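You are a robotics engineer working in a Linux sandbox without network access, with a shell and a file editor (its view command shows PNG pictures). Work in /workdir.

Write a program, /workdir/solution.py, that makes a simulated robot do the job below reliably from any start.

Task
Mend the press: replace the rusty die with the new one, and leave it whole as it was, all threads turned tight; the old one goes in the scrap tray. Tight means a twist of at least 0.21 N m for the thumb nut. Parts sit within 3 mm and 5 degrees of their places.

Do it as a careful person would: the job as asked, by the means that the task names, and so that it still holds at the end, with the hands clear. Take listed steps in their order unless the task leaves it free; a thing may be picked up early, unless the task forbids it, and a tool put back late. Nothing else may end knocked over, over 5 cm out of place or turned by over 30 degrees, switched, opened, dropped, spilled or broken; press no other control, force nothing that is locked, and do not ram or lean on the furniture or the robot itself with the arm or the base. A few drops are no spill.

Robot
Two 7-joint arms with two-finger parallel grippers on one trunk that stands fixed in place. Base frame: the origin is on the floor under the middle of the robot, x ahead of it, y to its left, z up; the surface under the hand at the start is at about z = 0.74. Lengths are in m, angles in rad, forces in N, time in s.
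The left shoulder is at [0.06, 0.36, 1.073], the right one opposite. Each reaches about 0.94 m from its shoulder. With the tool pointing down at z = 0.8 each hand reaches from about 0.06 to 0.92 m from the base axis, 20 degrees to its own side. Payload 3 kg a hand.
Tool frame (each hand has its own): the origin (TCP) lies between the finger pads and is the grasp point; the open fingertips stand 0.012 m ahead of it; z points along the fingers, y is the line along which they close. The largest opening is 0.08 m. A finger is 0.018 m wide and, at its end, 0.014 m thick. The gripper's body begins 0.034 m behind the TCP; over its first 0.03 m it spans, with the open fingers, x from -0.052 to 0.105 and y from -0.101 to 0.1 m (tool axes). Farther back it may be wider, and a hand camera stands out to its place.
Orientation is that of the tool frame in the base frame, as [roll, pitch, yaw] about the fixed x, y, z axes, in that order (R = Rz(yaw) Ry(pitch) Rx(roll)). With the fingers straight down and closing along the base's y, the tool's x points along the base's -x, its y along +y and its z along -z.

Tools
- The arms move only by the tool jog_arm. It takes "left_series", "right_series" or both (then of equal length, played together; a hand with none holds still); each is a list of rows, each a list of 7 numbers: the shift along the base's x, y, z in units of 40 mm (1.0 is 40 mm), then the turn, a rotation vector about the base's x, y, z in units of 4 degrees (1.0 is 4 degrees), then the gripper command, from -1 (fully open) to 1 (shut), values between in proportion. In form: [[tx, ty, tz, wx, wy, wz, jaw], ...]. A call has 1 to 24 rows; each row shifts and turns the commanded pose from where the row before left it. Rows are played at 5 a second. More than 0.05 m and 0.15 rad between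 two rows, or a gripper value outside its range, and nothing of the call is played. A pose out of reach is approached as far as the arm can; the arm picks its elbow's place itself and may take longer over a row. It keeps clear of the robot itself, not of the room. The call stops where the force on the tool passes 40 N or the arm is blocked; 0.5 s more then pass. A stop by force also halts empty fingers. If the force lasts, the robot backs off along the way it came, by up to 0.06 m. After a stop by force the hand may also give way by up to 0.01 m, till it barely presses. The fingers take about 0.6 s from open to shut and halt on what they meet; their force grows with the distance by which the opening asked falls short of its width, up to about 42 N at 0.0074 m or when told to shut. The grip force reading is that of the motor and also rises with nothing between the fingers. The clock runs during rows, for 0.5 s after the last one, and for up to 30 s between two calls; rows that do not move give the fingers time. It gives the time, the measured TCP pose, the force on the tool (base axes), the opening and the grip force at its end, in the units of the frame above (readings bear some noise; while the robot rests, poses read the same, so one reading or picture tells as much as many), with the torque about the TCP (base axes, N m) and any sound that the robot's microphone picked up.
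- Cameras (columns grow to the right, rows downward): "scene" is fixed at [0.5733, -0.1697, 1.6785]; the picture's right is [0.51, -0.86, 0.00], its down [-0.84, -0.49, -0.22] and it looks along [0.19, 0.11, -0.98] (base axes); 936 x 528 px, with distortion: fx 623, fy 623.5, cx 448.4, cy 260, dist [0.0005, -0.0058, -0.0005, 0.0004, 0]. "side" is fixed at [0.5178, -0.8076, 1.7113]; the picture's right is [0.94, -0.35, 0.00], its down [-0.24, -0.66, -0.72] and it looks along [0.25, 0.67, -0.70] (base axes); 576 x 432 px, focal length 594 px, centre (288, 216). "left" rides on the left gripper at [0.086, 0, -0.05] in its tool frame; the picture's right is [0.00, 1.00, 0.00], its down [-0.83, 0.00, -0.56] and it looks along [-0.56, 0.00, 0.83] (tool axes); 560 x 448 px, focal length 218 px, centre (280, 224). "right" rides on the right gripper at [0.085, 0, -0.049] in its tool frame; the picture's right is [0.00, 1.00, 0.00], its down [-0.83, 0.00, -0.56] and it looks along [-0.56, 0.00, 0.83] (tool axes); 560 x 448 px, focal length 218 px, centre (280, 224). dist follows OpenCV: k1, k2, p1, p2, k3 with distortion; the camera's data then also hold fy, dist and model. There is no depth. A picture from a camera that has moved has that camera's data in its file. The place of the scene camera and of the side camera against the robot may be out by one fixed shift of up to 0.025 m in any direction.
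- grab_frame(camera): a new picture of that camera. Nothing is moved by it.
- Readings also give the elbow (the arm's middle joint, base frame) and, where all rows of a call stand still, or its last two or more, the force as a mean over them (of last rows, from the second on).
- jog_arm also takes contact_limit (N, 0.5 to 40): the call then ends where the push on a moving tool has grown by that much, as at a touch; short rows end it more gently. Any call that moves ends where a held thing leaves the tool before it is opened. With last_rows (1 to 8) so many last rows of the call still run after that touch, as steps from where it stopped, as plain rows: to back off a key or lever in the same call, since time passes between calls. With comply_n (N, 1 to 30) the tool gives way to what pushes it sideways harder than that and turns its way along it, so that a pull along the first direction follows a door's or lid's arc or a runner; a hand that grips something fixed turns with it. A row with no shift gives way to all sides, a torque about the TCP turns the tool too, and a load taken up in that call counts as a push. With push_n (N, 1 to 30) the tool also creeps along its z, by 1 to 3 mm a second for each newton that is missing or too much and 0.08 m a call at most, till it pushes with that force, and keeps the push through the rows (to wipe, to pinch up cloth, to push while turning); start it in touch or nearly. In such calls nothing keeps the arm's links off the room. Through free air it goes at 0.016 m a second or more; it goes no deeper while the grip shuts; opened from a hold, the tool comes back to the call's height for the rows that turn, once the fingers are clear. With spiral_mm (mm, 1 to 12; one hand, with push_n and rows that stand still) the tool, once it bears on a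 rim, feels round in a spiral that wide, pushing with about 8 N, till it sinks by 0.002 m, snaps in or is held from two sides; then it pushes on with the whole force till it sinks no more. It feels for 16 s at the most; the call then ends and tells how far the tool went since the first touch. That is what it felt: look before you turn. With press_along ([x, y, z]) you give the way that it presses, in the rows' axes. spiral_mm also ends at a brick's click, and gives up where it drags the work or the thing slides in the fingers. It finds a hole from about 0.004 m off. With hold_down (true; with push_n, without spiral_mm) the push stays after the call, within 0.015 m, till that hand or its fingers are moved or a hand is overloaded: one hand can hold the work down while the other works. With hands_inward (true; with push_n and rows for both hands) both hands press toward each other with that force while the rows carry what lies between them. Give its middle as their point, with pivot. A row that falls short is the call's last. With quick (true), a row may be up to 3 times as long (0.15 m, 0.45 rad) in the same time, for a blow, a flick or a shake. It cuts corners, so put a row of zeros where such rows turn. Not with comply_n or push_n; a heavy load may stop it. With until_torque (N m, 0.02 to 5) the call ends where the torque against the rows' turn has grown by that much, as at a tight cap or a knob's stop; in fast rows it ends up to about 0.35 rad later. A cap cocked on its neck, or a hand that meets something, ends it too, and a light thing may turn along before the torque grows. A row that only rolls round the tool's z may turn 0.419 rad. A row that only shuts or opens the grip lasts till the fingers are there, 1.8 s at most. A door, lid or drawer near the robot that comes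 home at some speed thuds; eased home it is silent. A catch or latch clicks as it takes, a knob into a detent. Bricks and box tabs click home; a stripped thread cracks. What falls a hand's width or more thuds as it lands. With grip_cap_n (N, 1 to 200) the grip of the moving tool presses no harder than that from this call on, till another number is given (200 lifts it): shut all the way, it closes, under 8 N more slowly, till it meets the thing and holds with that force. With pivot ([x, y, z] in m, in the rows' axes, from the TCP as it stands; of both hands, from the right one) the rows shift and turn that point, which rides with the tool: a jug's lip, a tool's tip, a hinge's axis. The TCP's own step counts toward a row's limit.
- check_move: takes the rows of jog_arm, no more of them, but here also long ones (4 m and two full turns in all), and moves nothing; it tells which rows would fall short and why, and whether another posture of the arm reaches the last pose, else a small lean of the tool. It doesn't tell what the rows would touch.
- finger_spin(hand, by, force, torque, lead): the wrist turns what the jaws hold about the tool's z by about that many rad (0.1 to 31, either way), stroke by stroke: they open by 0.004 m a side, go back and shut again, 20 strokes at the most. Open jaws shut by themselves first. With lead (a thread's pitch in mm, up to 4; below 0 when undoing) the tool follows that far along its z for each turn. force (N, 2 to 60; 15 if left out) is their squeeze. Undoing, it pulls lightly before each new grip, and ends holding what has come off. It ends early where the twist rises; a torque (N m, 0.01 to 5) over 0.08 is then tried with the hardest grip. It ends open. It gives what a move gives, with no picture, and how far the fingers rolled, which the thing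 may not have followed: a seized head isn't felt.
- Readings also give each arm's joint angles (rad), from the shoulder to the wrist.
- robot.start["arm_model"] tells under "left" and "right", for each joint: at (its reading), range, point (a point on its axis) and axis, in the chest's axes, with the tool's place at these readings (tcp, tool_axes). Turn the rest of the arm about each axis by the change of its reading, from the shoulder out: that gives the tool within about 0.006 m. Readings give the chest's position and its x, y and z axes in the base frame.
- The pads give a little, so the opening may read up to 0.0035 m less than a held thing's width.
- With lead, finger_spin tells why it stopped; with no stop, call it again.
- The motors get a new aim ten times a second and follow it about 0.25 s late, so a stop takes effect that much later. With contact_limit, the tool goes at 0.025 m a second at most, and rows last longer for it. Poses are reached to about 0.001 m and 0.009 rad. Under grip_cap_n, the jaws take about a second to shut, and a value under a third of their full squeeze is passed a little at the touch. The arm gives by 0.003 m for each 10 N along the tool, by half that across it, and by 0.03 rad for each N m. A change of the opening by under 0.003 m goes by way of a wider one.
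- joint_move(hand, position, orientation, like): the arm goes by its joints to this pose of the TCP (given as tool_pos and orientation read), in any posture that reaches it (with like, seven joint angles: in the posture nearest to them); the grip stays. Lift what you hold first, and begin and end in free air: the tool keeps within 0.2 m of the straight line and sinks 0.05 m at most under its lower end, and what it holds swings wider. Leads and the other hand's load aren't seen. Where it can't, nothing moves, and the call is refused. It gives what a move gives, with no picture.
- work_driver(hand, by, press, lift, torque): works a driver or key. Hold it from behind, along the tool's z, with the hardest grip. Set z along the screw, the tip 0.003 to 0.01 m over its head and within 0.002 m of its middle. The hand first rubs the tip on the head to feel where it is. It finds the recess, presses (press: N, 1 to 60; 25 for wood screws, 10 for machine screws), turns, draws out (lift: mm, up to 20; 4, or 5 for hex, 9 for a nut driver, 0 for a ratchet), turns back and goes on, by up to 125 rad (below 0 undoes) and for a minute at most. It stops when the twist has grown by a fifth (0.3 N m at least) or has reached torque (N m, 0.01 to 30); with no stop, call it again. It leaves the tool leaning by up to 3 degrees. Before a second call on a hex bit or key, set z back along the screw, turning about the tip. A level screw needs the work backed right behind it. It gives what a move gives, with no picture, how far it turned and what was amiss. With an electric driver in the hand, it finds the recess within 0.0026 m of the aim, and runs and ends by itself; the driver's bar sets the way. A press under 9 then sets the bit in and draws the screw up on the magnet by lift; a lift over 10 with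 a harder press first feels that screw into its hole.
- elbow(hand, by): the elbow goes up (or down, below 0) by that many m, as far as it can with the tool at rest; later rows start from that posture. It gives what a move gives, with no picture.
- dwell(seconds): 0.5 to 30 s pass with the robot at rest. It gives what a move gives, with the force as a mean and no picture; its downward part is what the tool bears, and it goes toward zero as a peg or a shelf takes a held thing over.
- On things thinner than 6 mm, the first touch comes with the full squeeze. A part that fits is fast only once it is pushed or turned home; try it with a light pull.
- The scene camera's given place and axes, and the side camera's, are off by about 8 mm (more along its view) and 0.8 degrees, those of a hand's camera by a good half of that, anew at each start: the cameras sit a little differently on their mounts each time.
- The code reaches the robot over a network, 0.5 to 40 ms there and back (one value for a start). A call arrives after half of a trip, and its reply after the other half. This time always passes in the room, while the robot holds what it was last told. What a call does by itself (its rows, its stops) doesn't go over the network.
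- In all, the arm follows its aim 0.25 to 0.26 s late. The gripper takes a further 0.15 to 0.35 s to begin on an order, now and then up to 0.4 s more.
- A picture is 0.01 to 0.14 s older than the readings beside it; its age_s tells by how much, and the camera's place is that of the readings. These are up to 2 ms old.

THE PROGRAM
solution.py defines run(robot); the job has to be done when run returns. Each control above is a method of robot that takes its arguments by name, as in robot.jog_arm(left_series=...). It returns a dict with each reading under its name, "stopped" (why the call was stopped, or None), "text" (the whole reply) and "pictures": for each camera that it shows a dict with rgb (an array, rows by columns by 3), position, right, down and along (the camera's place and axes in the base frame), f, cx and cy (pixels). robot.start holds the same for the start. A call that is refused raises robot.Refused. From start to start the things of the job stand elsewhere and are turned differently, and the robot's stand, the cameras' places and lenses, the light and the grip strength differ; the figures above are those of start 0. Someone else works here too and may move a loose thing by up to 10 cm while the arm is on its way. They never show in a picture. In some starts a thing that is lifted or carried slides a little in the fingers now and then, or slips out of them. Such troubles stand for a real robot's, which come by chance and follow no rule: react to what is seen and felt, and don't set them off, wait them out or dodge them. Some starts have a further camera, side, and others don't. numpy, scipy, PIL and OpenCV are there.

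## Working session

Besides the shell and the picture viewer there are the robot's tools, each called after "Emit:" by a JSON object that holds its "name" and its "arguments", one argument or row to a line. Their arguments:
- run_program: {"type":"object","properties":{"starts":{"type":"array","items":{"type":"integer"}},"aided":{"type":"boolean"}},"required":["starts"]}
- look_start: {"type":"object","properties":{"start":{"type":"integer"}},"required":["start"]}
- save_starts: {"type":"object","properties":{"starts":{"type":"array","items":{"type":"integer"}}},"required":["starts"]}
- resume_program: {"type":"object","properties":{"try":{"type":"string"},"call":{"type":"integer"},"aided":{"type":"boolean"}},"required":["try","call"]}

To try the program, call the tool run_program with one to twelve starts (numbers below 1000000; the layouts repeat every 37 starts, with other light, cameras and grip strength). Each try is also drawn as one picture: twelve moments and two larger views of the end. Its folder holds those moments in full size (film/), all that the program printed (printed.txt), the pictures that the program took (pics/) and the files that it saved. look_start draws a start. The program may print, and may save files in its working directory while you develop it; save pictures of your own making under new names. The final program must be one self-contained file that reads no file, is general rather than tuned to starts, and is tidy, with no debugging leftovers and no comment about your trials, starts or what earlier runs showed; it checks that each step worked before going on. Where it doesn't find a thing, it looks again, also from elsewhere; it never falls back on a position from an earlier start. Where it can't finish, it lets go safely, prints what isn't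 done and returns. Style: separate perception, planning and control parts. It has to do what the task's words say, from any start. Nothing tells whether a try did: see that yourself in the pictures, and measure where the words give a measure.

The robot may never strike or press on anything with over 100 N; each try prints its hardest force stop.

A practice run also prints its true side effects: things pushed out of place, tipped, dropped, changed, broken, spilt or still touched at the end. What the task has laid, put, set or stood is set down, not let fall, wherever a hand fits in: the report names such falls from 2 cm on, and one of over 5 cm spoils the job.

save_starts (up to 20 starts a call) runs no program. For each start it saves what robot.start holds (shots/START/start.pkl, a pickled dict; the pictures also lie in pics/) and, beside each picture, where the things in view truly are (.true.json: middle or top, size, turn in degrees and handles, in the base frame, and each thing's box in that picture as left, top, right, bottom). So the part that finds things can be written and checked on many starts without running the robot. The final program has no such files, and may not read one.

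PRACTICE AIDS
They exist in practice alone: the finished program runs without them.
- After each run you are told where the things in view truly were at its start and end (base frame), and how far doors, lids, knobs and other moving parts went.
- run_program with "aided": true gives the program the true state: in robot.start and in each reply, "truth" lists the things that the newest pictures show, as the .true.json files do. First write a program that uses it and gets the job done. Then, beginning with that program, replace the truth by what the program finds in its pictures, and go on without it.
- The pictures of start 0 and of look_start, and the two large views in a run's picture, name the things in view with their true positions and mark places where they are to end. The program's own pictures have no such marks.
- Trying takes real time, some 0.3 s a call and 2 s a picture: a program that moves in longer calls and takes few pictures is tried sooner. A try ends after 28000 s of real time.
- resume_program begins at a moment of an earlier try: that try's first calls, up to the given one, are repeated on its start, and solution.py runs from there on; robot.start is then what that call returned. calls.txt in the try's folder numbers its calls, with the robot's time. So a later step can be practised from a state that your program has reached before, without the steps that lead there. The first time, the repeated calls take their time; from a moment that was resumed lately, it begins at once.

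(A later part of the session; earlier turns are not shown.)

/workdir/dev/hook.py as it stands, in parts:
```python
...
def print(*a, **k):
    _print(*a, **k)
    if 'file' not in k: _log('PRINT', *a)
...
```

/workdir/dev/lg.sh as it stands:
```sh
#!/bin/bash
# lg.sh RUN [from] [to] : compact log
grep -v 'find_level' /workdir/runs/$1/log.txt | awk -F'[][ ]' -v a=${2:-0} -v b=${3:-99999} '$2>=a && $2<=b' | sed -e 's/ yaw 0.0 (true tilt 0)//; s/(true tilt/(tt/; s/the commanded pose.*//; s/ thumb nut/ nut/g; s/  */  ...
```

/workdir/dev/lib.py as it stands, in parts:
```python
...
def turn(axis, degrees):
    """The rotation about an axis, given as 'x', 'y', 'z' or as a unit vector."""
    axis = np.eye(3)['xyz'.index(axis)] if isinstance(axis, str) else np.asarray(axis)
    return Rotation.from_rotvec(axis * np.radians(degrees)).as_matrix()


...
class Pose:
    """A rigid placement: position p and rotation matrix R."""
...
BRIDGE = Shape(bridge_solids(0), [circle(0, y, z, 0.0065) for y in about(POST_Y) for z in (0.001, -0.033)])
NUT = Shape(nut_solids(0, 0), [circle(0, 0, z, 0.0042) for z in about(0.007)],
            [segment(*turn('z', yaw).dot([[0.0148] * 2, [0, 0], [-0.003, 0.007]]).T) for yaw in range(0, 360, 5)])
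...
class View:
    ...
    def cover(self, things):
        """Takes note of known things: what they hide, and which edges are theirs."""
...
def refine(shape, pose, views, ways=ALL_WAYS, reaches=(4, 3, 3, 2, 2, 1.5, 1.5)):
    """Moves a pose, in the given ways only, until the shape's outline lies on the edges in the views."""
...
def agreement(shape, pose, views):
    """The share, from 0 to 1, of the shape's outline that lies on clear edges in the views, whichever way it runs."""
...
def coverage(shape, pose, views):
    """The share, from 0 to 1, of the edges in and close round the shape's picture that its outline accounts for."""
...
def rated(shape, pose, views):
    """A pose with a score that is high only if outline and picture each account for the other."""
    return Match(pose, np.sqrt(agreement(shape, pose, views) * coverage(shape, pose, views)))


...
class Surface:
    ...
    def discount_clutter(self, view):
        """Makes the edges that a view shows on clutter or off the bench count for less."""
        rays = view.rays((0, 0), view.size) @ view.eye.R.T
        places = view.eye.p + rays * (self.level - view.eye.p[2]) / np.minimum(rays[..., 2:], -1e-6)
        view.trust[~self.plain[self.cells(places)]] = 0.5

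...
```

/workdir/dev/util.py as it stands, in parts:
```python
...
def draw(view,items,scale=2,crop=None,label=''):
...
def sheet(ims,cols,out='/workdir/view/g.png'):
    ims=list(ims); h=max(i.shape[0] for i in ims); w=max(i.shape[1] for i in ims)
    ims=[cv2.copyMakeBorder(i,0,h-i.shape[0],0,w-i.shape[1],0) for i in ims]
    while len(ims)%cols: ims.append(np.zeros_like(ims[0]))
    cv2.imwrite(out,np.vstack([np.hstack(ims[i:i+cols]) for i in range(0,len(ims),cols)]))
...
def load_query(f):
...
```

Emit:
{"name": "run_program", "arguments": {
  "starts": [175,176,177,178,179,180,181,182,183,184,185,186],
  "aided": true
}}

```text
start 175: the program ran to its end; ended at 730 s after 399 calls; force stops 0; side effects: none; picture: runs/042_start175/film.png
truly, at the start (base frame, m): new die middle [0.676, -0.101, 0.753], turned -151.0 degrees; punch bridge middle [0.768, -0.015, 0.807], turned -90.0 degrees; thumb nut middle [0.768, 0.043, 0.815], turned -90.0 degrees; thumb nut middle [0.768, -0.073, 0.815], turned -90.0 degrees; rusty die middle [0.768, -0.015, 0.765], turned -90.0 degrees; former scrap top [0.828, 0.255, 0.744], turned -90.0 degrees; kitting block middle [0.818, -0.265, 0.749], turned -90.0 degrees; scrap tray middle [0.828, 0.255, 0.756], turned -90.0 degrees
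truly, at the end (base frame, m): new die middle [0.768, -0.016, 0.765], turned -90.0 degrees; punch bridge middle [0.768, -0.016, 0.807], turned -90.0 degrees; thumb nut middle [0.768, 0.043, 0.815], turned -72.0 degrees; thumb nut middle [0.768, -0.073, 0.815], turned -91.0 degrees; rusty die middle [0.826, 0.253, 0.757], turned 33.0 degrees; former scrap top [0.828, 0.255, 0.744], turned -90.0 degrees
Trouble: the rusty die slipped out of the fingers.
Trouble: the right thumb nut slipped out of the fingers.
Done: the new die is in, both nuts are tight, and the rusty die is in the scrap tray.

start 176: the program ran to its end; ended at 1005 s after 540 calls; force stops 0; side effects: none; picture: runs/042_start176/film.png
truly, at the start (base frame, m): new die middle [0.878, -0.184, 0.753], turned 57.0 degrees; punch bridge middle [0.768, -0.015, 0.807], turned -90.0 degrees; thumb nut middle [0.768, 0.043, 0.815], turned -90.0 degrees; thumb nut middle [0.768, -0.073, 0.815], turned -90.0 degrees; rusty die middle [0.768, -0.015, 0.765], turned -90.0 degrees; former scrap top [0.828, 0.255, 0.744], turned -90.0 degrees; kitting block middle [0.818, -0.265, 0.749], turned -90.0 degrees
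truly, at the end (base frame, m): new die middle [0.768, -0.015, 0.765], turned 90.0 degrees; punch bridge middle [0.768, -0.015, 0.807], turned -90.0 degrees; thumb nut middle [0.768, 0.043, 0.815], turned -94.0 degrees; thumb nut middle [0.768, -0.073, 0.815], turned -105.0 degrees; rusty die middle [0.817, 0.255, 0.757], turned -91.0 degrees; former scrap top [0.828, 0.255, 0.744], turned -90.0 degrees
Trouble: the left thumb nut slipped out of the fingers.
Trouble: the rusty die slipped out of the fingers.
Trouble: the rusty die slipped out of the fingers.
Trouble: the rusty die slipped out of the fingers.
Trouble: the rusty die slipped out of the fingers.
Trouble: the new die slipped out of the fingers.
Done: the new die is in, both nuts are tight, and the rusty die is in the scrap tray.

start 177: the program ran to its end; ended at 758 s after 408 calls; force stops 0; side effects: none; picture: runs/042_start177/film.png
truly, at the start (base frame, m): new die middle [0.885, -0.254, 0.753], turned 46.0 degrees; punch bridge middle [0.768, -0.015, 0.807], turned -90.0 degrees; thumb nut middle [0.768, 0.043, 0.815], turned -90.0 degrees; thumb nut middle [0.768, -0.073, 0.815], turned -90.0 degrees; rusty die middle [0.768, -0.015, 0.765], turned -90.0 degrees; former scrap top [0.828, 0.255, 0.744], turned -90.0 degrees; scrap tray middle [0.828, 0.255, 0.756], turned -90.0 degrees
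truly, at the end (base frame, m): new die middle [0.768, -0.015, 0.765], turned 90.0 degrees; punch bridge middle [0.768, -0.015, 0.807], turned -90.0 degrees; thumb nut middle [0.768, 0.043, 0.815], turned -42.0 degrees; thumb nut middle [0.768, -0.073, 0.815], turned -72.0 degrees; rusty die middle [0.823, 0.256, 0.757], turned 91.0 degrees; former scrap top [0.828, 0.255, 0.744], turned -90.0 degrees
Trouble: the rusty die slipped out of the fingers.
Trouble: the new die slipped out of the fingers.
Trouble: the bridge slipped out of the fingers.
Done: the new die is in, both nuts are tight, and the rusty die is in the scrap tray.

start 178: the program ran to its end; ended at 868 s after 471 calls; force stops 0; side effects: none; picture: runs/042_start178/film.png
truly, at the start (base frame, m): new die middle [0.687, -0.126, 0.753], turned -118.0 degrees; punch bridge middle [0.768, -0.015, 0.807], turned -90.0 degrees; thumb nut middle [0.768, 0.043, 0.815], turned -90.0 degrees; thumb nut middle [0.768, -0.073, 0.815], turned -90.0 degrees; rusty die middle [0.768, -0.015, 0.765], turned -90.0 degrees; former scrap top [0.828, 0.255, 0.744], turned -90.0 degrees; kitting block middle [0.818, -0.265, 0.749], turned -90.0 degrees
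truly, at the end (base frame, m): new die middle [0.768, -0.015, 0.765], turned -90.0 degrees; punch bridge middle [0.768, -0.016, 0.807], turned -90.0 degrees; thumb nut middle [0.768, 0.043, 0.815], turned -93.0 degrees; thumb nut middle [0.768, -0.073, 0.815], turned -114.0 degrees; rusty die middle [0.828, 0.253, 0.757], turned -89.0 degrees; former scrap top [0.828, 0.255, 0.744], turned -90.0 degrees
Trouble: the bridge slipped out of the fingers.
Trouble: the rusty die slipped out of the fingers.
Trouble: the bridge slipped out of the fingers.
Trouble: the bridge slipped out of the fingers.
Done: the new die is in, both nuts are tight, and the rusty die is in the scrap tray.

start 179: the program ran to its end; ended at 949 s after 470 calls; force stops 0; side effects: none; picture: runs/042_start179/film.png
truly, at the start (base frame, m): new die middle [0.837, -0.037, 0.76], turned -35.0 degrees; punch bridge middle [0.768, -0.115, 0.807], turned -90.0 degrees; thumb nut middle [0.768, -0.057, 0.815], turned -90.0 degrees; thumb nut middle [0.768, -0.173, 0.815], turned -90.0 degrees; rusty die middle [0.768, -0.115, 0.765], turned -90.0 degrees; former scrap top [0.828, 0.155, 0.744], turned -90.0 degrees
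truly, at the end (base frame, m): new die middle [0.768, -0.115, 0.765], turned 90.0 degrees; punch bridge middle [0.768, -0.115, 0.807], turned -90.0 degrees; thumb nut middle [0.768, -0.057, 0.815], turned -32.0 degrees; thumb nut middle [0.768, -0.173, 0.815], turned -94.0 degrees; rusty die middle [0.819, 0.155, 0.764], turned 0.0 degrees; former scrap top [0.828, 0.155, 0.744], turned -90.0 degrees; kitting block middle [0.818, -0.365, 0.749], turned -90.0 degrees
Trouble: the left thumb nut slipped out of the fingers.
Trouble: the bridge slipped out of the fingers.
Trouble: the rusty die slipped out of the fingers.
Trouble: the rusty die slipped out of the fingers.
Trouble: the new die slipped out of the fingers.
Done: the new die is in, both nuts are tight, and the rusty die is in the scrap tray.

start 180: the program ran to its end; ended at 710 s after 375 calls; force stops 0; side effects: none; picture: runs/042_start180/film.png
truly, at the start (base frame, m): new die middle [0.703, -0.173, 0.753], turned -151.0 degrees; punch bridge middle [0.768, -0.015, 0.807], turned -90.0 degrees; thumb nut middle [0.768, 0.043, 0.815], turned -90.0 degrees; thumb nut middle [0.768, -0.073, 0.815], turned -90.0 degrees; rusty die middle [0.768, -0.015, 0.765], turned -90.0 degrees; former scrap top [0.828, 0.255, 0.744], turned -90.0 degrees; kitting block middle [0.818, -0.265, 0.749], turned -90.0 degrees; scrap tray middle [0.828, 0.255, 0.756], turned -90.0 degrees
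truly, at the end (base frame, m): new die middle [0.768, -0.015, 0.765], turned -90.0 degrees; punch bridge middle [0.768, -0.015, 0.807], turned -90.0 degrees; thumb nut middle [0.768, 0.043, 0.815], turned -87.0 degrees; thumb nut middle [0.768, -0.073, 0.815], turned -104.0 degrees; rusty die middle [0.828, 0.255, 0.757], turned -90.0 degrees; former scrap top [0.828, 0.255, 0.744], turned -90.0 degrees
Trouble: the left thumb nut slipped out of the fingers.
Trouble: the bridge slipped out of the fingers.
Trouble: the rusty die slipped out of the fingers.
Done: the new die is in, both nuts are tight, and the rusty die is in the scrap tray.

start 181: the program ran to its end; ended at 678 s after 383 calls; force stops 0; side effects: none; picture: runs/042_start181/film.png
truly, at the start (base frame, m): new die middle [0.861, -0.182, 0.753], turned 24.0 degrees; punch bridge middle [0.768, -0.065, 0.807], turned -90.0 degrees; thumb nut middle [0.768, -0.007, 0.815], turned -90.0 degrees; thumb nut middle [0.768, -0.123, 0.815], turned -90.0 degrees; rusty die middle [0.768, -0.065, 0.765], turned -90.0 degrees; former scrap top [0.828, 0.205, 0.744], turned -90.0 degrees; scrap tray middle [0.828, 0.205, 0.756], turned -90.0 degrees; kitting block middle [0.818, -0.315, 0.749], turned -90.0 degrees
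truly, at the end (base frame, m): new die middle [0.768, -0.065, 0.765], turned 90.0 degrees; punch bridge middle [0.768, -0.065, 0.807], turned -90.0 degrees; thumb nut middle [0.768, -0.007, 0.815], turned -140.0 degrees; thumb nut middle [0.768, -0.123, 0.815], turned -36.0 degrees; rusty die middle [0.827, 0.204, 0.757], turned -90.0 degrees; former scrap top [0.828, 0.205, 0.744], turned -90.0 degrees; kitting block middle [0.818, -0.315, 0.749], turned -90.0 degrees
Trouble: the rusty die slipped out of the fingers.
Done: the new die is in, both nuts are tight, and the rusty die is in the scrap tray.

start 182: the program ran to its end; ended at 786 s after 442 calls; force stops 0; side effects: none; picture: runs/042_start182/film.png
truly, at the start (base frame, m): new die middle [0.822, -0.147, 0.753], turned 159.0 degrees; punch bridge middle [0.768, -0.015, 0.807], turned -90.0 degrees; thumb nut middle [0.768, 0.043, 0.815], turned -90.0 degrees; thumb nut middle [0.768, -0.073, 0.815], turned -90.0 degrees; rusty die middle [0.768, -0.015, 0.765], turned -90.0 degrees; former scrap top [0.828, 0.255, 0.744], turned -90.0 degrees; kitting block middle [0.818, -0.265, 0.749], turned -90.0 degrees; scrap tray middle [0.828, 0.255, 0.756], turned -90.0 degrees
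truly, at the end (base frame, m): new die middle [0.768, -0.016, 0.765], turned -90.0 degrees; punch bridge middle [0.768, -0.015, 0.807], turned -90.0 degrees; thumb nut middle [0.768, 0.043, 0.815], turned -124.0 degrees; thumb nut middle [0.768, -0.073, 0.815], turned -2.0 degrees; rusty die middle [0.826, 0.256, 0.757], turned -90.0 degrees; former scrap top [0.828, 0.255, 0.744], turned -90.0 degrees
Trouble: the right thumb nut slipped out of the fingers.
Trouble: the new die slipped out of the fingers.
Trouble: the bridge slipped out of the fingers.
Done: the new die is in, both nuts are tight, and the rusty die is in the scrap tray.

start 183: the program ran to its end; ended at 1407 s after 387 calls; force stops 0; side effects: none; picture: runs/042_start183/film.png
truly, at the start (base frame, m): new die middle [0.825, -0.153, 0.771], turned 55.0 degrees; punch bridge middle [0.768, 0.035, 0.807], turned -90.0 degrees; thumb nut middle [0.768, 0.093, 0.815], turned -90.0 degrees; thumb nut middle [0.768, -0.023, 0.815], turned -90.0 degrees; rusty die middle [0.768, 0.035, 0.765], turned -90.0 degrees; former scrap top [0.828, 0.305, 0.744], turned -90.0 degrees; scrap tray middle [0.828, 0.305, 0.756], turned -90.0 degrees
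truly, at the end (base frame, m): new die middle [0.825, -0.153, 0.771], turned 55.0 degrees; punch bridge middle [0.705, 0.153, 0.761], turned -173.0 degrees; thumb nut middle [0.724, 0.206, 0.747], turned -15.0 degrees; thumb nut middle [0.72, -0.13, 0.747], turned -64.0 degrees; rusty die middle [0.768, 0.035, 0.765], turned -90.0 degrees; former scrap top [0.828, 0.305, 0.744], turned -90.0 degrees; scrap tray middle [0.828, 0.305, 0.756], turned -90.0 degrees
Trouble: the left thumb nut slipped out of the fingers.
Trouble: the bridge slipped out of the fingers.
Trouble: the bridge is not where it was.
Trouble: the bridge is not where it was.
Trouble: the bridge is not where it was.
Stopped: the bridge is not to be seen. Not done: set the bridge aside; set the right thumb nut aside; set the left thumb nut aside; put the rusty die in the scrap tray; fit the new die; put the bridge back; screw the right thumb nut on tight; screw the left thumb nut on tight.

start 184: the program ran to its end; ended at 703 s after 364 calls; force stops 0; side effects: none; picture: runs/042_start184/film.png
truly, at the start (base frame, m): new die middle [0.809, -0.07, 0.753], turned 4.0 degrees; punch bridge middle [0.768, 0.085, 0.807], turned -90.0 degrees; thumb nut middle [0.768, 0.143, 0.815], turned -90.0 degrees; thumb nut middle [0.768, 0.027, 0.815], turned -90.0 degrees; rusty die middle [0.768, 0.085, 0.765], turned -90.0 degrees; former scrap top [0.828, 0.355, 0.744], turned -90.0 degrees; kitting block middle [0.818, -0.165, 0.749], turned -90.0 degrees
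truly, at the end (base frame, m): new die middle [0.768, 0.084, 0.765], turned -90.0 degrees; punch bridge middle [0.768, 0.085, 0.807], turned -90.0 degrees; thumb nut middle [0.768, 0.143, 0.815], turned -138.0 degrees; thumb nut middle [0.768, 0.027, 0.815], turned -52.0 degrees; rusty die middle [0.827, 0.356, 0.757], turned -90.0 degrees; former scrap top [0.828, 0.355, 0.744], turned -90.0 degrees; scrap tray middle [0.828, 0.355, 0.756], turned -90.0 degrees
Trouble: the bridge slipped out of the fingers.
Done: the new die is in, both nuts are tight, and the rusty die is in the scrap tray.

start 185: the program ran to its end; ended at 894 s after 460 calls; force stops 0; side effects: none; picture: runs/042_start185/film.png
truly, at the start (base frame, m): new die middle [0.838, -0.217, 0.758], turned -125.0 degrees; punch bridge middle [0.768, -0.115, 0.807], turned -90.0 degrees; thumb nut middle [0.768, -0.057, 0.815], turned -90.0 degrees; thumb nut middle [0.768, -0.173, 0.815], turned -90.0 degrees; rusty die middle [0.768, -0.115, 0.765], turned -90.0 degrees; former scrap top [0.828, 0.155, 0.744], turned -90.0 degrees; kitting block middle [0.818, -0.365, 0.749], turned -90.0 degrees; scrap tray middle [0.828, 0.155, 0.756], turned -90.0 degrees
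truly, at the end (base frame, m): punch bridge middle [0.768, -0.115, 0.807], turned -90.0 degrees; thumb nut middle [0.768, -0.057, 0.815], turned 42.0 degrees; thumb nut middle [0.768, -0.173, 0.815], turned -104.0 degrees; rusty die middle [0.823, 0.155, 0.757], turned 106.0 degrees; former scrap top [0.828, 0.159, 0.744], turned -91.0 degrees; kitting block middle [0.818, -0.365, 0.749], turned -90.0 degrees
Trouble: the left thumb nut slipped out of the fingers.
Trouble: the bridge slipped out of the fingers.
Trouble: the rusty die slipped out of the fingers.
Done: the new die is in, both nuts are tight, and the rusty die is in the scrap tray.

start 186: the program ran to its end; ended at 764 s after 394 calls; force stops 0; side effects: none; picture: runs/042_start186/film.png
truly, at the start (base frame, m): new die middle [0.699, -0.163, 0.753], turned 63.0 degrees; punch bridge middle [0.768, -0.015, 0.807], turned -90.0 degrees; thumb nut middle [0.768, 0.043, 0.815], turned -90.0 degrees; thumb nut middle [0.768, -0.073, 0.815], turned -90.0 degrees; rusty die middle [0.768, -0.015, 0.765], turned -90.0 degrees; former scrap top [0.828, 0.255, 0.744], turned -90.0 degrees; scrap tray middle [0.828, 0.255, 0.756], turned -90.0 degrees
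truly, at the end (base frame, m): new die middle [0.768, -0.015, 0.765], turned 91.0 degrees; punch bridge middle [0.768, -0.015, 0.807], turned -90.0 degrees; thumb nut middle [0.768, 0.043, 0.815], turned -81.0 degrees; thumb nut middle [0.768, -0.073, 0.815], turned -80.0 degrees; rusty die middle [0.826, 0.257, 0.757], turned -90.0 degrees; former scrap top [0.828, 0.255, 0.744], turned -90.0 degrees
Trouble: the right thumb nut slipped out of the fingers.
Trouble: the bridge slipped out of the fingers.
Trouble: the right thumb nut is not where it was.
Done: the new die is in, both nuts are tight, and the rusty die is in the scrap tray.
```

```bash
cd /workdir && W=250 dev/lg.sh 042_start183 120 | head -70; ls runs/042_start183/pics | sed -n '1,200p' | tr '\n' ' ' | cut -c1-1500
```

```text
[126 268s] best_placing left nut [0.6982 0.2 0.7552] att [0. -0. 75.] tilt 0 yaw 165 
[126 268s] STRESS drop left nut
[127 272s] PRINT Trouble: the left nut slipped out of the fingers.
[133 278s] recognise left nut [131, 133] 0.58/0.46 [0.7138 0.1723 0.7467] yaw -5.0 tilt 0.0 ERR [-0.2 -0.7 -0.3] (2.7s)
[133 278s] ===== set_aside ['bridge'] real 323
[139 292s] best_placing bridge [0.6982 0.3002 0.777 ] att [-0. -0. -90.] tilt 0 yaw 0 
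[139 292s] STRESS drop bridge
[140 297s] PRINT Trouble: the bridge slipped out of the fingers.
[146 304s] recognise bridge [144, 146] 0.34/0.25 [0.6754 0.147 0.7602] yaw 97.2 tilt 106.0 ERR [-29.6 -6. -0.8] yaw 0.2 (tt 103) (62.2s)
[153 333s] recognise bridge [148, 150, 153] 0.30/0.30 [0.7044 0.1542 0.7647] yaw 97.6 tilt 90.0 ERR [-0.6 1.2 3.7] yaw 0.6 (tt 103) (70.5s)
[163 369s] recognise bridge [155, 157, 159, 161, 163] 0.37/0.37 [0.7061 0.1422 0.763 ] yaw -82.6 tilt 77.3 ERR [1.1 -10.8 2. ] yaw 0.4 (tt 103) (109.1s)
[163 369s] best_any_grasp bridge right w 0.027 att [2. -12. 97.] room 0.0082 spare 0.020 (2.7s)
[166 408s] confirm bridge 0.32 gap 0.1 mm 0.1 deg [0.7061 0.1423 0.763 ] yaw -82.7 tilt 77.3 ERR [1.1 -10.7 2. ] yaw 0.3 (tt 103)
[166 408s] PRINT Trouble: the bridge is not where it was.
[172 421s] recognise bridge [170, 172] 0.34/0.30 [0.706 0.1427 0.7631] yaw -82.8 tilt 77.1 ERR [1. -10.3 2.1] yaw 0.2 (tt 103) (22.9s)
[178 442s] recognise bridge [174, 176, 178] 0.29/0.27 [0.6949 0.1496 0.7602] yaw 97.3 tilt 106.0 ERR [-10.1 -3.4 -0.8] yaw 0.3 (tt 103) (32.0s)
[188 476s] recognise bridge [180, 182, 184, 186, 188] 0.37/0.30 [0.706 0.1424 0.763 ] yaw -82.6 tilt 77.6 ERR [1. -10.6 2. ] yaw 0.4 (tt 103) (37.3s)
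[188 476s] best_any_grasp bridge right w 0.027 att [2. -12. 97.] room 0.0081 spare 0.019 (1.0s)
[192 518s] confirm bridge 0.32 gap 0.6 mm 0.1 deg [0.7062 0.1419 0.763 ] yaw -82.7 tilt 77.6 ERR [1.2 -11.1 2. ] yaw 0.3 (tt 103)
[192 518s] PRINT Trouble: the bridge is not where it was.
[198 530s] recognise bridge [196, 198] 0.36/0.34 [0.7063 0.1423 0.763 ] yaw -82.8 tilt 77.1 ERR [1.3 -10.7 2. ] yaw 0.2 (tt 103) (14.8s)
[204 551s] recognise bridge [200, 202, 204] 0.28/0.27 [0.7047 0.1522 0.761 ] yaw 97.4 tilt 102.6 ERR [-0.3 -0.8 0. ] yaw 0.4 (tt 103) (20.6s)
[214 585s] recognise bridge [206, 208, 210, 212, 214] 0.36/0.28 [0.7059 0.1424 0.7631] yaw -82.6 tilt 77.4 ERR [0.9 -10.6 2.1] yaw 0.4 (tt 103) (33.0s)
[214 585s] best_any_grasp bridge right w 0.027 att [2. -12. 97.] room 0.0083 spare 0.019 (1.1s)
[218 626s] confirm bridge 0.31 gap 0.7 mm 0.0 deg [0.7062 0.1418 0.7631] yaw -82.7 tilt 77.4 ERR [1.2 -11.2 2.1] yaw 0.3 (tt 103)
[218 626s] PRINT Trouble: the bridge is not where it was.
[224 638s] recognise bridge [222, 224] 0.36/0.36 [0.7041 0.1565 0.7621] yaw 97.8 tilt 90.0 ERR [-0.9 3.5 1.1] yaw 0.8 (tt 103) (16.3s)
[230 661s] recognise bridge [226, 228, 230] 0.33/0.29 [0.704 0.1543 0.7668] yaw 95.7 tilt 95.9 ERR [-1. 1.3 5.8] yaw -1.3 (tt 103) (19.6s)
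[240 694s] recognise bridge [232, 234, 236, 238, 240] 0.29/0.27 [0.7042 0.1548 0.7647] yaw 97.2 tilt 90.0 ERR [-0.8 1.8 3.7] yaw 0.2 (tt 103) (32.8s)
[249 741s] recognise bridge [243, 246, 248] 0.43/0.36 [0.7048 0.1509 0.7694] yaw 97.3 tilt 106.0 ERR [-0.2 -2.1 8.4] yaw 0.3 (tt 103) ; 0.31/0.27 [0.6764 0.1471 0.7602] yaw 97.2 tilt 106.0 ERR [-28.6 -5.9 -0.8] yaw 0.2 (true tilt 103) (39.5s)
[253 776s] recognise bridge [251, 253] 0.31/0.30 [0.7033 0.1575 0.7647] yaw 97.3 tilt 90.0 ERR [-1.7 4.5 3.7] yaw 0.3 (tt 103) (15.7s)
[259 798s] recognise bridge [255, 257, 259] 0.30/0.30 [0.7032 0.1575 0.7647] yaw 97.6 tilt 90.0 ERR [-1.8 4.5 3.7] yaw 0.6 (tt 103) (21.5s)
[269 833s] recognise bridge [261, 263, 265, 267, 269] 0.29/0.26 [0.7042 0.1542 0.7647] yaw 97.0 tilt 90.0 ERR [-0.8 1.2 3.7] yaw 0.0 (tt 103) (33.3s)
[273 866s] recognise bridge [271, 273] 0.28/0.27 [0.6747 0.1485 0.7609] yaw 98.3 tilt 101.9 ERR [-30.3 -4.5 -0.1] yaw 1.3 (tt 103) (17.3s)
[279 889s] recognise bridge [275, 277, 279] 0.29/0.29 [0.7054 0.1469 0.7607] yaw -82.6 tilt 90.0 ERR [0.4 -6.1 -0.3] yaw 0.4 (tt 103) (21.2s)
[289 924s] recognise bridge [281, 283, 285, 287, 289] 0.28/0.28 [0.7048 0.1522 0.7611] yaw 97.3 tilt 102.6 ERR [-0.2 -0.8 0.1] yaw 0.3 (tt 103) (31.9s)
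[297 968s] recognise bridge [291, 294, 296] 0.40/0.38 [0.7043 0.1562 0.7647] yaw 97.9 tilt 90.0 ERR [-0.7 3.2 3.7] yaw 0.9 (tt 103) ; 0.28/0.39 [0.6767 0.1435 0.7634] yaw 97.1 tilt 116.7 ERR [-28.3 -9.5 2.4] yaw 0.1 (true tilt 103) (41.1s)
[301 1003s] recognise bridge [299, 301] 0.38/0.31 [0.7038 0.1569 0.7621] yaw 97.6 tilt 90.0 ERR [-1.2 3.9 1.1] yaw 0.6 (tt 103) (15.7s)
[307 1026s] recognise bridge [303, 305, 307] 0.36/0.29 [0.7061 0.1423 0.7628] yaw -82.6 tilt 77.4 ERR [1.1 -10.7 1.8] yaw 0.4 (tt 103) (19.8s)
[317 1058s] recognise bridge [309, 311, 313, 315, 317] 0.29/0.27 [0.704 0.1552 0.7647] yaw 97.4 tilt 90.0 ERR [-1. 2.2 3.7] yaw 0.4 (tt 103) (33.3s)
[321 1091s] recognise bridge [319, 321] 0.29/0.27 [0.7052 0.1529 0.7671] yaw 96.3 tilt 90.0 ERR [0.2 -0.1 6.1] yaw -0.7 (tt 103) (17.3s)
[327 1115s] recognise bridge [323, 325, 327] 0.33/0.32 [0.704 0.1537 0.769 ] yaw 90.2 tilt 102.1 ERR [-1. 0.7 8. ] yaw -6.8 (tt 103) (22.6s)
[337 1151s] recognise bridge [329, 331, 333, 335, 337] 0.29/0.29 [0.6914 0.1505 0.7609] yaw 97.3 tilt 102.4 ERR [-13.6 -2.5 -0.1] yaw 0.3 (tt 103) (30.9s)
[345 1192s] recognise bridge [339, 342, 344] 0.44/0.39 [0.7051 0.1514 0.7693] yaw 107.4 tilt 102.6 ERR [0.1 -1.6 8.3] yaw 10.4 (tt 103) ; 0.31/0.39 [0.7082 0.1253 0.7847] yaw -82.4 tilt 0.0 ERR [3.2 -27.7 23.7] yaw 0.6 (true tilt 103) (37.9s)
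[349 1228s] recognise bridge [347, 349] 0.36/0.31 [0.7065 0.1425 0.7632] yaw -82.7 tilt 77.0 ERR [1.5 -10.5 2.2] yaw 0.3 (tt 103) (14.9s)
[355 1249s] recognise bridge [351, 353, 355] 0.29/0.27 [0.695 0.1497 0.7602] yaw 97.2 tilt 106.0 ERR [-10. -3.3 -0.8] yaw 0.2 (tt 103) (20.8s)
[365 1283s] recognise bridge [357, 359, 361, 363, 365] 0.29/0.26 [0.7045 0.1542 0.7647] yaw 97.2 tilt 90.0 ERR [-0.5 1.2 3.7] yaw 0.2 (tt 103) (32.8s)
[369 1316s] recognise bridge [367, 369] 0.34/0.23 [0.7041 0.1557 0.7647] yaw 97.3 tilt 90.0 ERR [-0.9 2.7 3.7] yaw 0.3 (tt 103) (17.0s)
[375 1339s] recognise bridge [371, 373, 375] 0.30/0.29 [0.704 0.1571 0.7647] yaw 97.0 tilt 90.0 ERR [-1. 4.1 3.7] yaw 0.0 (tt 103) (19.3s)
[385 1372s] recognise bridge [377, 379, 381, 383, 385] 0.29/0.29 [0.6916 0.1502 0.7608] yaw 97.4 tilt 102.9 ERR [-13.4 -2.8 -0.2] yaw 0.4 (tt 103) (29.0s)
[385 1372s] PRINT Stopped: the bridge is not to be seen. Not done: set the bridge aside; set the right nut aside; set the left nut aside; put the rusty die in the scrap tray; fit the new die; put the bridge back; screw the right nut on tight; screw t
[387 1407s] END real 1723
000_left.json 000_left.png 000_right.json 000_right.png 000_scene.json 000_scene.png 000_side.json 000_side.png 004_left.json 004_left.png 008_right.json 008_right.png 010_scene.json 010_scene.png 011_side.json 011_side.png 014_left.json 014_left.png 016_left.json 016_left.png 019_left.json 019_left.png 021_left.json 021_left.png 025_right.json 025_right.png 028_right.json 028_right.png 030_right.json 030_right.png 033_right.json 033_right.png 093_right.json 093_right.png 158_left.json 158_left.png 160_left.json 160_left.png 172_left.json 172_left.png 175_left.json 175_left.png 178_left.json 178_left.png 180_left.json 180_left.png 183_left.json 183_left.png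 186_left.json 186_left.png 188_left.json 188_left.png 190_left.json 190_left.png 192_left.json 192_left.png 194_left.json 194_left.png 198_right.json 198_right.png 202_left.json 202_left.png 204_left.json 204_left.png 207_left.json 207_left.png 209_left.json 209_left.png 211_left.json 211_left.png 214_left.json 214_left.png 216_left.json 216_left.png 218_left.json 218_left.png 220_left.json 220_left.png 222_left.json 222_left.png 227_right.json 227_right.png 231_left.json 231_left.png 233_left.json 233_left.png 236_left.json 236_left.png 238_left.json 238_left.png 240_left.json 240_left.png 242_left.json 242_left.png 245_left.json 245_left.png 247_left.json 247_left.png 249_left.json 249_left.png 251_left.json 251_left.png 256_right.json 256_right.png 260_left.json 260_left.png 262_left.json 262_left.png 265_left.json 265_
```

```bash
cd /workdir && cat dev/util.py; cat dev/evalq.py; ls runs/042_start183/q*
```

```text
import json,glob,pickle,time,cv2,numpy as np,sys
sys.path.insert(0,'/workdir/dev')
np.set_printoptions(precision=4,suppress=True,linewidth=170)
def pic(f):
    j=json.load(open(f[:-4]+'.json')); j['rgb']=cv2.imread(f)[...,::-1]; return j
def draw(view,items,scale=2,crop=None,label=''):
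    im=np.clip(view.rgb[...,::-1],0,255).astype(np.uint8); im=cv2.resize(im,None,fx=scale,fy=scale,interpolation=cv2.INTER_CUBIC)
    cols=[(0,0,255),(255,0,0),(0,200,0),(255,0,255),(0,255,255),(255,255,0)]
    cen=None
    for k,(shape,pose) in enumerate(items):
        px=view.outline(shape,pose,True)[1]
        if cen is None: cen=(view.project(pose.outward((shape.low+shape.high)/2))[0]*scale).astype(int)
        for p in px: cv2.circle(im,(int(((p[0]+.5)*scale-.5)*16),int(((p[1]+.5)*scale-.5)*16)),16,cols[k%6],-1,cv2.LINE_AA,4)
    if crop:
        im=cv2.copyMakeBorder(im,crop,crop,crop,crop,0); cen=np.clip(cen,0,np.array(im.shape[1::-1])-2*crop); im=im[cen[1]+crop//2:cen[1]+crop//2+crop,cen[0]+crop//2:cen[0]+crop//2+crop].copy()
    cv2.putText(im,label,(4,16),0,0.5,(0,255,255),2)
    return im
def sheet(ims,cols,out='/workdir/view/g.png'):
    ims=list(ims); h=max(i.shape[0] for i in ims); w=max(i.shape[1] for i in ims)
    ims=[cv2.copyMakeBorder(i,0,h-i.shape[0],0,w-i.shape[1],0) for i in ims]
    while len(ims)%cols: ims.append(np.zeros_like(ims[0]))
    cv2.imwrite(out,np.vstack([np.hstack(ims[i:i+cols]) for i in range(0,len(ims),cols)]))
import lib
from lib import *
def load_view(run,n,eye=None):
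    vs=sorted(glob.glob(f'{run}/v[0-9]*.pkl')); fs=sorted((f for f in glob.glob(f'{run}/pics/*.png') if not f.split('/')[-1].startswith('000_')),key=lambda f:int(f.split('/')[-1].split('_')[0]))
    f=fs[vs.index(f'{run}/v{n:04d}.pkl')-len(vs)]; r=pickle.load(open(f'{run}/v{n:04d}.pkl','rb'))
    hand=None if r['hand'] is None else Thing('hand',hand_shape(round(r['hand'][2]*1000)),Pose(*r['hand'][:2]))
    v=View(pic(f),Mount(Pose(*r['mount'][:2]),*r['mount'][2:]),hand); v.n=n; v.truth=r['truth']; v.cam=f.split('_')[-1][:-4]
    if eye is not None: v.eye=eye; v.cover([])
    return v
def things_by_name():
    b=Bench(); return {t.name:t for t in [b.press,b.tray,b.block,*b.nuts,b.bridge,b.rusty_die,b.new_die]}
def load_query(f):
    q=pickle.load(open(f,'rb')); run=f.rsplit('/',1)[0]; T=things_by_name()
    q['views']=[load_view(run,n,Pose(p,R)) for n,p,R in q['views']]; q['part']=T[q['part']]
    for n,p,R in q['others']: T[n].pose=Pose(p,R)
    q['others']=[T[n] for n,_,_ in q['others']]
    if q['kind']=='rec':
        st=pickle.load(open(sorted(glob.glob(run+'/state*.pkl'))[-1],'rb')); S=q['surface']=Surface.__new__(Surface); S.__dict__.update(st['surface'])
        if not hasattr(S,'level'): S.level=st['level']; S.plain=ndimage.binary_erosion(S.open,iterations=4); S.open=ndimage.binary_erosion(S.open,iterations=1)
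    return q
def true_pose(truth,name,shape,near=None):
    name={'bridge':'punch bridge'}.get(name,'thumb nut' if 'nut' in name else name)
    c=[x for x in truth if x['name']==name]
    if not c: return None
    x=min(c,key=lambda x:0 if near is None else np.linalg.norm(np.array(x['centre'])-near))
    p=Pose(np.array(x['centre'])-(shape.low+shape.high)/2,turn('z',x['yaw']+90)); p.true_tilt=x['tilt']; return p
from util import *
import multiprocessing as mp, os
cv2.setNumThreads(1)
def truth_of(q,near):
    n=q['part'].name; n={'bridge':'punch bridge'}.get(n,'thumb nut' if 'nut' in n else n)
    c=[x for x in q['truth'] if x['name']==n]
    return min(c,key=lambda x:np.linalg.norm(np.array(x['centre'])-near)) if c else None
def one(f):
    q=load_query(f); part=q['part']; vs=q['views']; t=time.time()
    if f.endswith('rec.pkl'):
        r=recognise(part,vs,q['others'],q['surface'],q['places'].astype(float),[Pose(*s) for s in q['seats']],min(q['count'],2)); near=q['places'].mean(0)
    elif f.endswith('held.pkl'):
        held=Pose(*q['held']); m=find_held(part,vs[0],held); r=[Match(vs[0].hand.pose@m.pose,m.score)]; near=r[0].pose.p
    else:
        vs[0].cover(q['others']); r=[rated(part.shape,refine(part.shape,Pose(*q['pose']),vs,ON_A_PLANE),vs)]; near=r[0].pose.p
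    s='%-28s %-9s %d'%(f[5:-4].replace('_start','/'),part.name[-9:],len(vs))
    if not r: x=truth_of(q,near); return s+' NONE true %s'%(x and (x['centre'],x['tilt']),)
    m=r[0]; mid=m.pose.outward((part.shape.low+part.shape.high)/2); x=truth_of(q,mid)
    if x is None: return s+' %.2f NOTRUTH %s'%(m.score,mid)
    e=(mid-x['centre'])*1000; bad=np.linalg.norm(e)>3.5 or abs(m.pose.tilt-x['tilt'])>5
    return s+' %.2f/%.2f err %s tilt %.0f/%s %s %.1fs %s'%(m.score,m.rival,e.round(1),m.pose.tilt,x['tilt'],[round(float(k.score),2) for k in r[1:]] or '',time.time()-t,'BAD' if bad else '')
if __name__=='__main__':
    with mp.Pool(2) as p:
        for s in p.imap(one,sys.argv[1:]): print(s,flush=True)
runs/042_start183/q0026_rec.pkl
runs/042_start183/q0074_held.pkl
runs/042_start183/q0133_rec.pkl
runs/042_start183/q0146_rec.pkl
runs/042_start183/q0153_rec.pkl
runs/042_start183/q0163_rec.pkl
runs/042_start183/q0166_confirm.pkl
runs/042_start183/q0172_rec.pkl
runs/042_start183/q0178_rec.pkl
runs/042_start183/q0188_rec.pkl
runs/042_start183/q0192_confirm.pkl
runs/042_start183/q0198_rec.pkl
runs/042_start183/q0204_rec.pkl
runs/042_start183/q0214_rec.pkl
runs/042_start183/q0218_confirm.pkl
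runs/042_start183/q0224_rec.pkl
runs/042_start183/q0230_rec.pkl
runs/042_start183/q0240_rec.pkl
runs/042_start183/q0249_rec.pkl
runs/042_start183/q0253_rec.pkl
runs/042_start183/q0259_rec.pkl
runs/042_start183/q0269_rec.pkl
runs/042_start183/q0273_rec.pkl
runs/042_start183/q0279_rec.pkl
runs/042_start183/q0289_rec.pkl
runs/042_start183/q0297_rec.pkl
runs/042_start183/q0301_rec.pkl
runs/042_start183/q0307_rec.pkl
runs/042_start183/q0317_rec.pkl
runs/042_start183/q0321_rec.pkl
runs/042_start183/q0327_rec.pkl
runs/042_start183/q0337_rec.pkl
runs/042_start183/q0345_rec.pkl
runs/042_start183/q0349_rec.pkl
runs/042_start183/q0355_rec.pkl
runs/042_start183/q0365_rec.pkl
runs/042_start183/q0369_rec.pkl
runs/042_start183/q0375_rec.pkl
runs/042_start183/q0385_rec.pkl
```

```bash
cd /workdir && cat > dev/t41.py <<'EOF'
from util import *
q=load_query('/workdir/runs/042_start183/q0289_rec.pkl'); vs=q['views']
for v in vs: v.cover(q['others']); q['surface'].discount_clutter(v)
R=turn('z',97.3)@turn('y',102.6)
best=None
for s in (1,-1):
    R=turn('z',97.3)@turn('y',s*102.6)
    m=rated(BRIDGE,refine(BRIDGE,Pose([0.7048,0.1522,0.7611],R),vs),vs); print(s,m.score,m.pose.p,m.pose.tilt,agreement(BRIDGE,m.pose,vs),coverage(BRIDGE,m.pose,vs))
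    if best is None or m.score>best.score: best=m
for v in vs: print(v.n,agreement(BRIDGE,best.pose,[v]),coverage(BRIDGE,best.pose,[v]))
sheet([draw(v,[(BRIDGE,best.pose)],2,600,str(v.n)) for v in vs]+[draw(vs[0],[(NUT,Pose(best.pose.p))],2,600)],3)
EOF
cd dev && python3 t41.py
```

```text
1 0.5688859481302031 [0.7049 0.1522 0.7611] 102.6411497012079 0.6463910966928025 0.5006740093355679
-1 0.27023595772627046 [0.7051 0.1507 0.7595] 99.68126929494436 0.2640707965840201 0.2765450545569862
281 0.6017868477264706 0.4844745353320604
283 0.6255508778506016 0.4958178153876818
285 0.6794431566894888 0.43320065228200316
287 0.6593560518657984 0.5917108575433476
289 0.6022956650515987 0.49171086073626674
```

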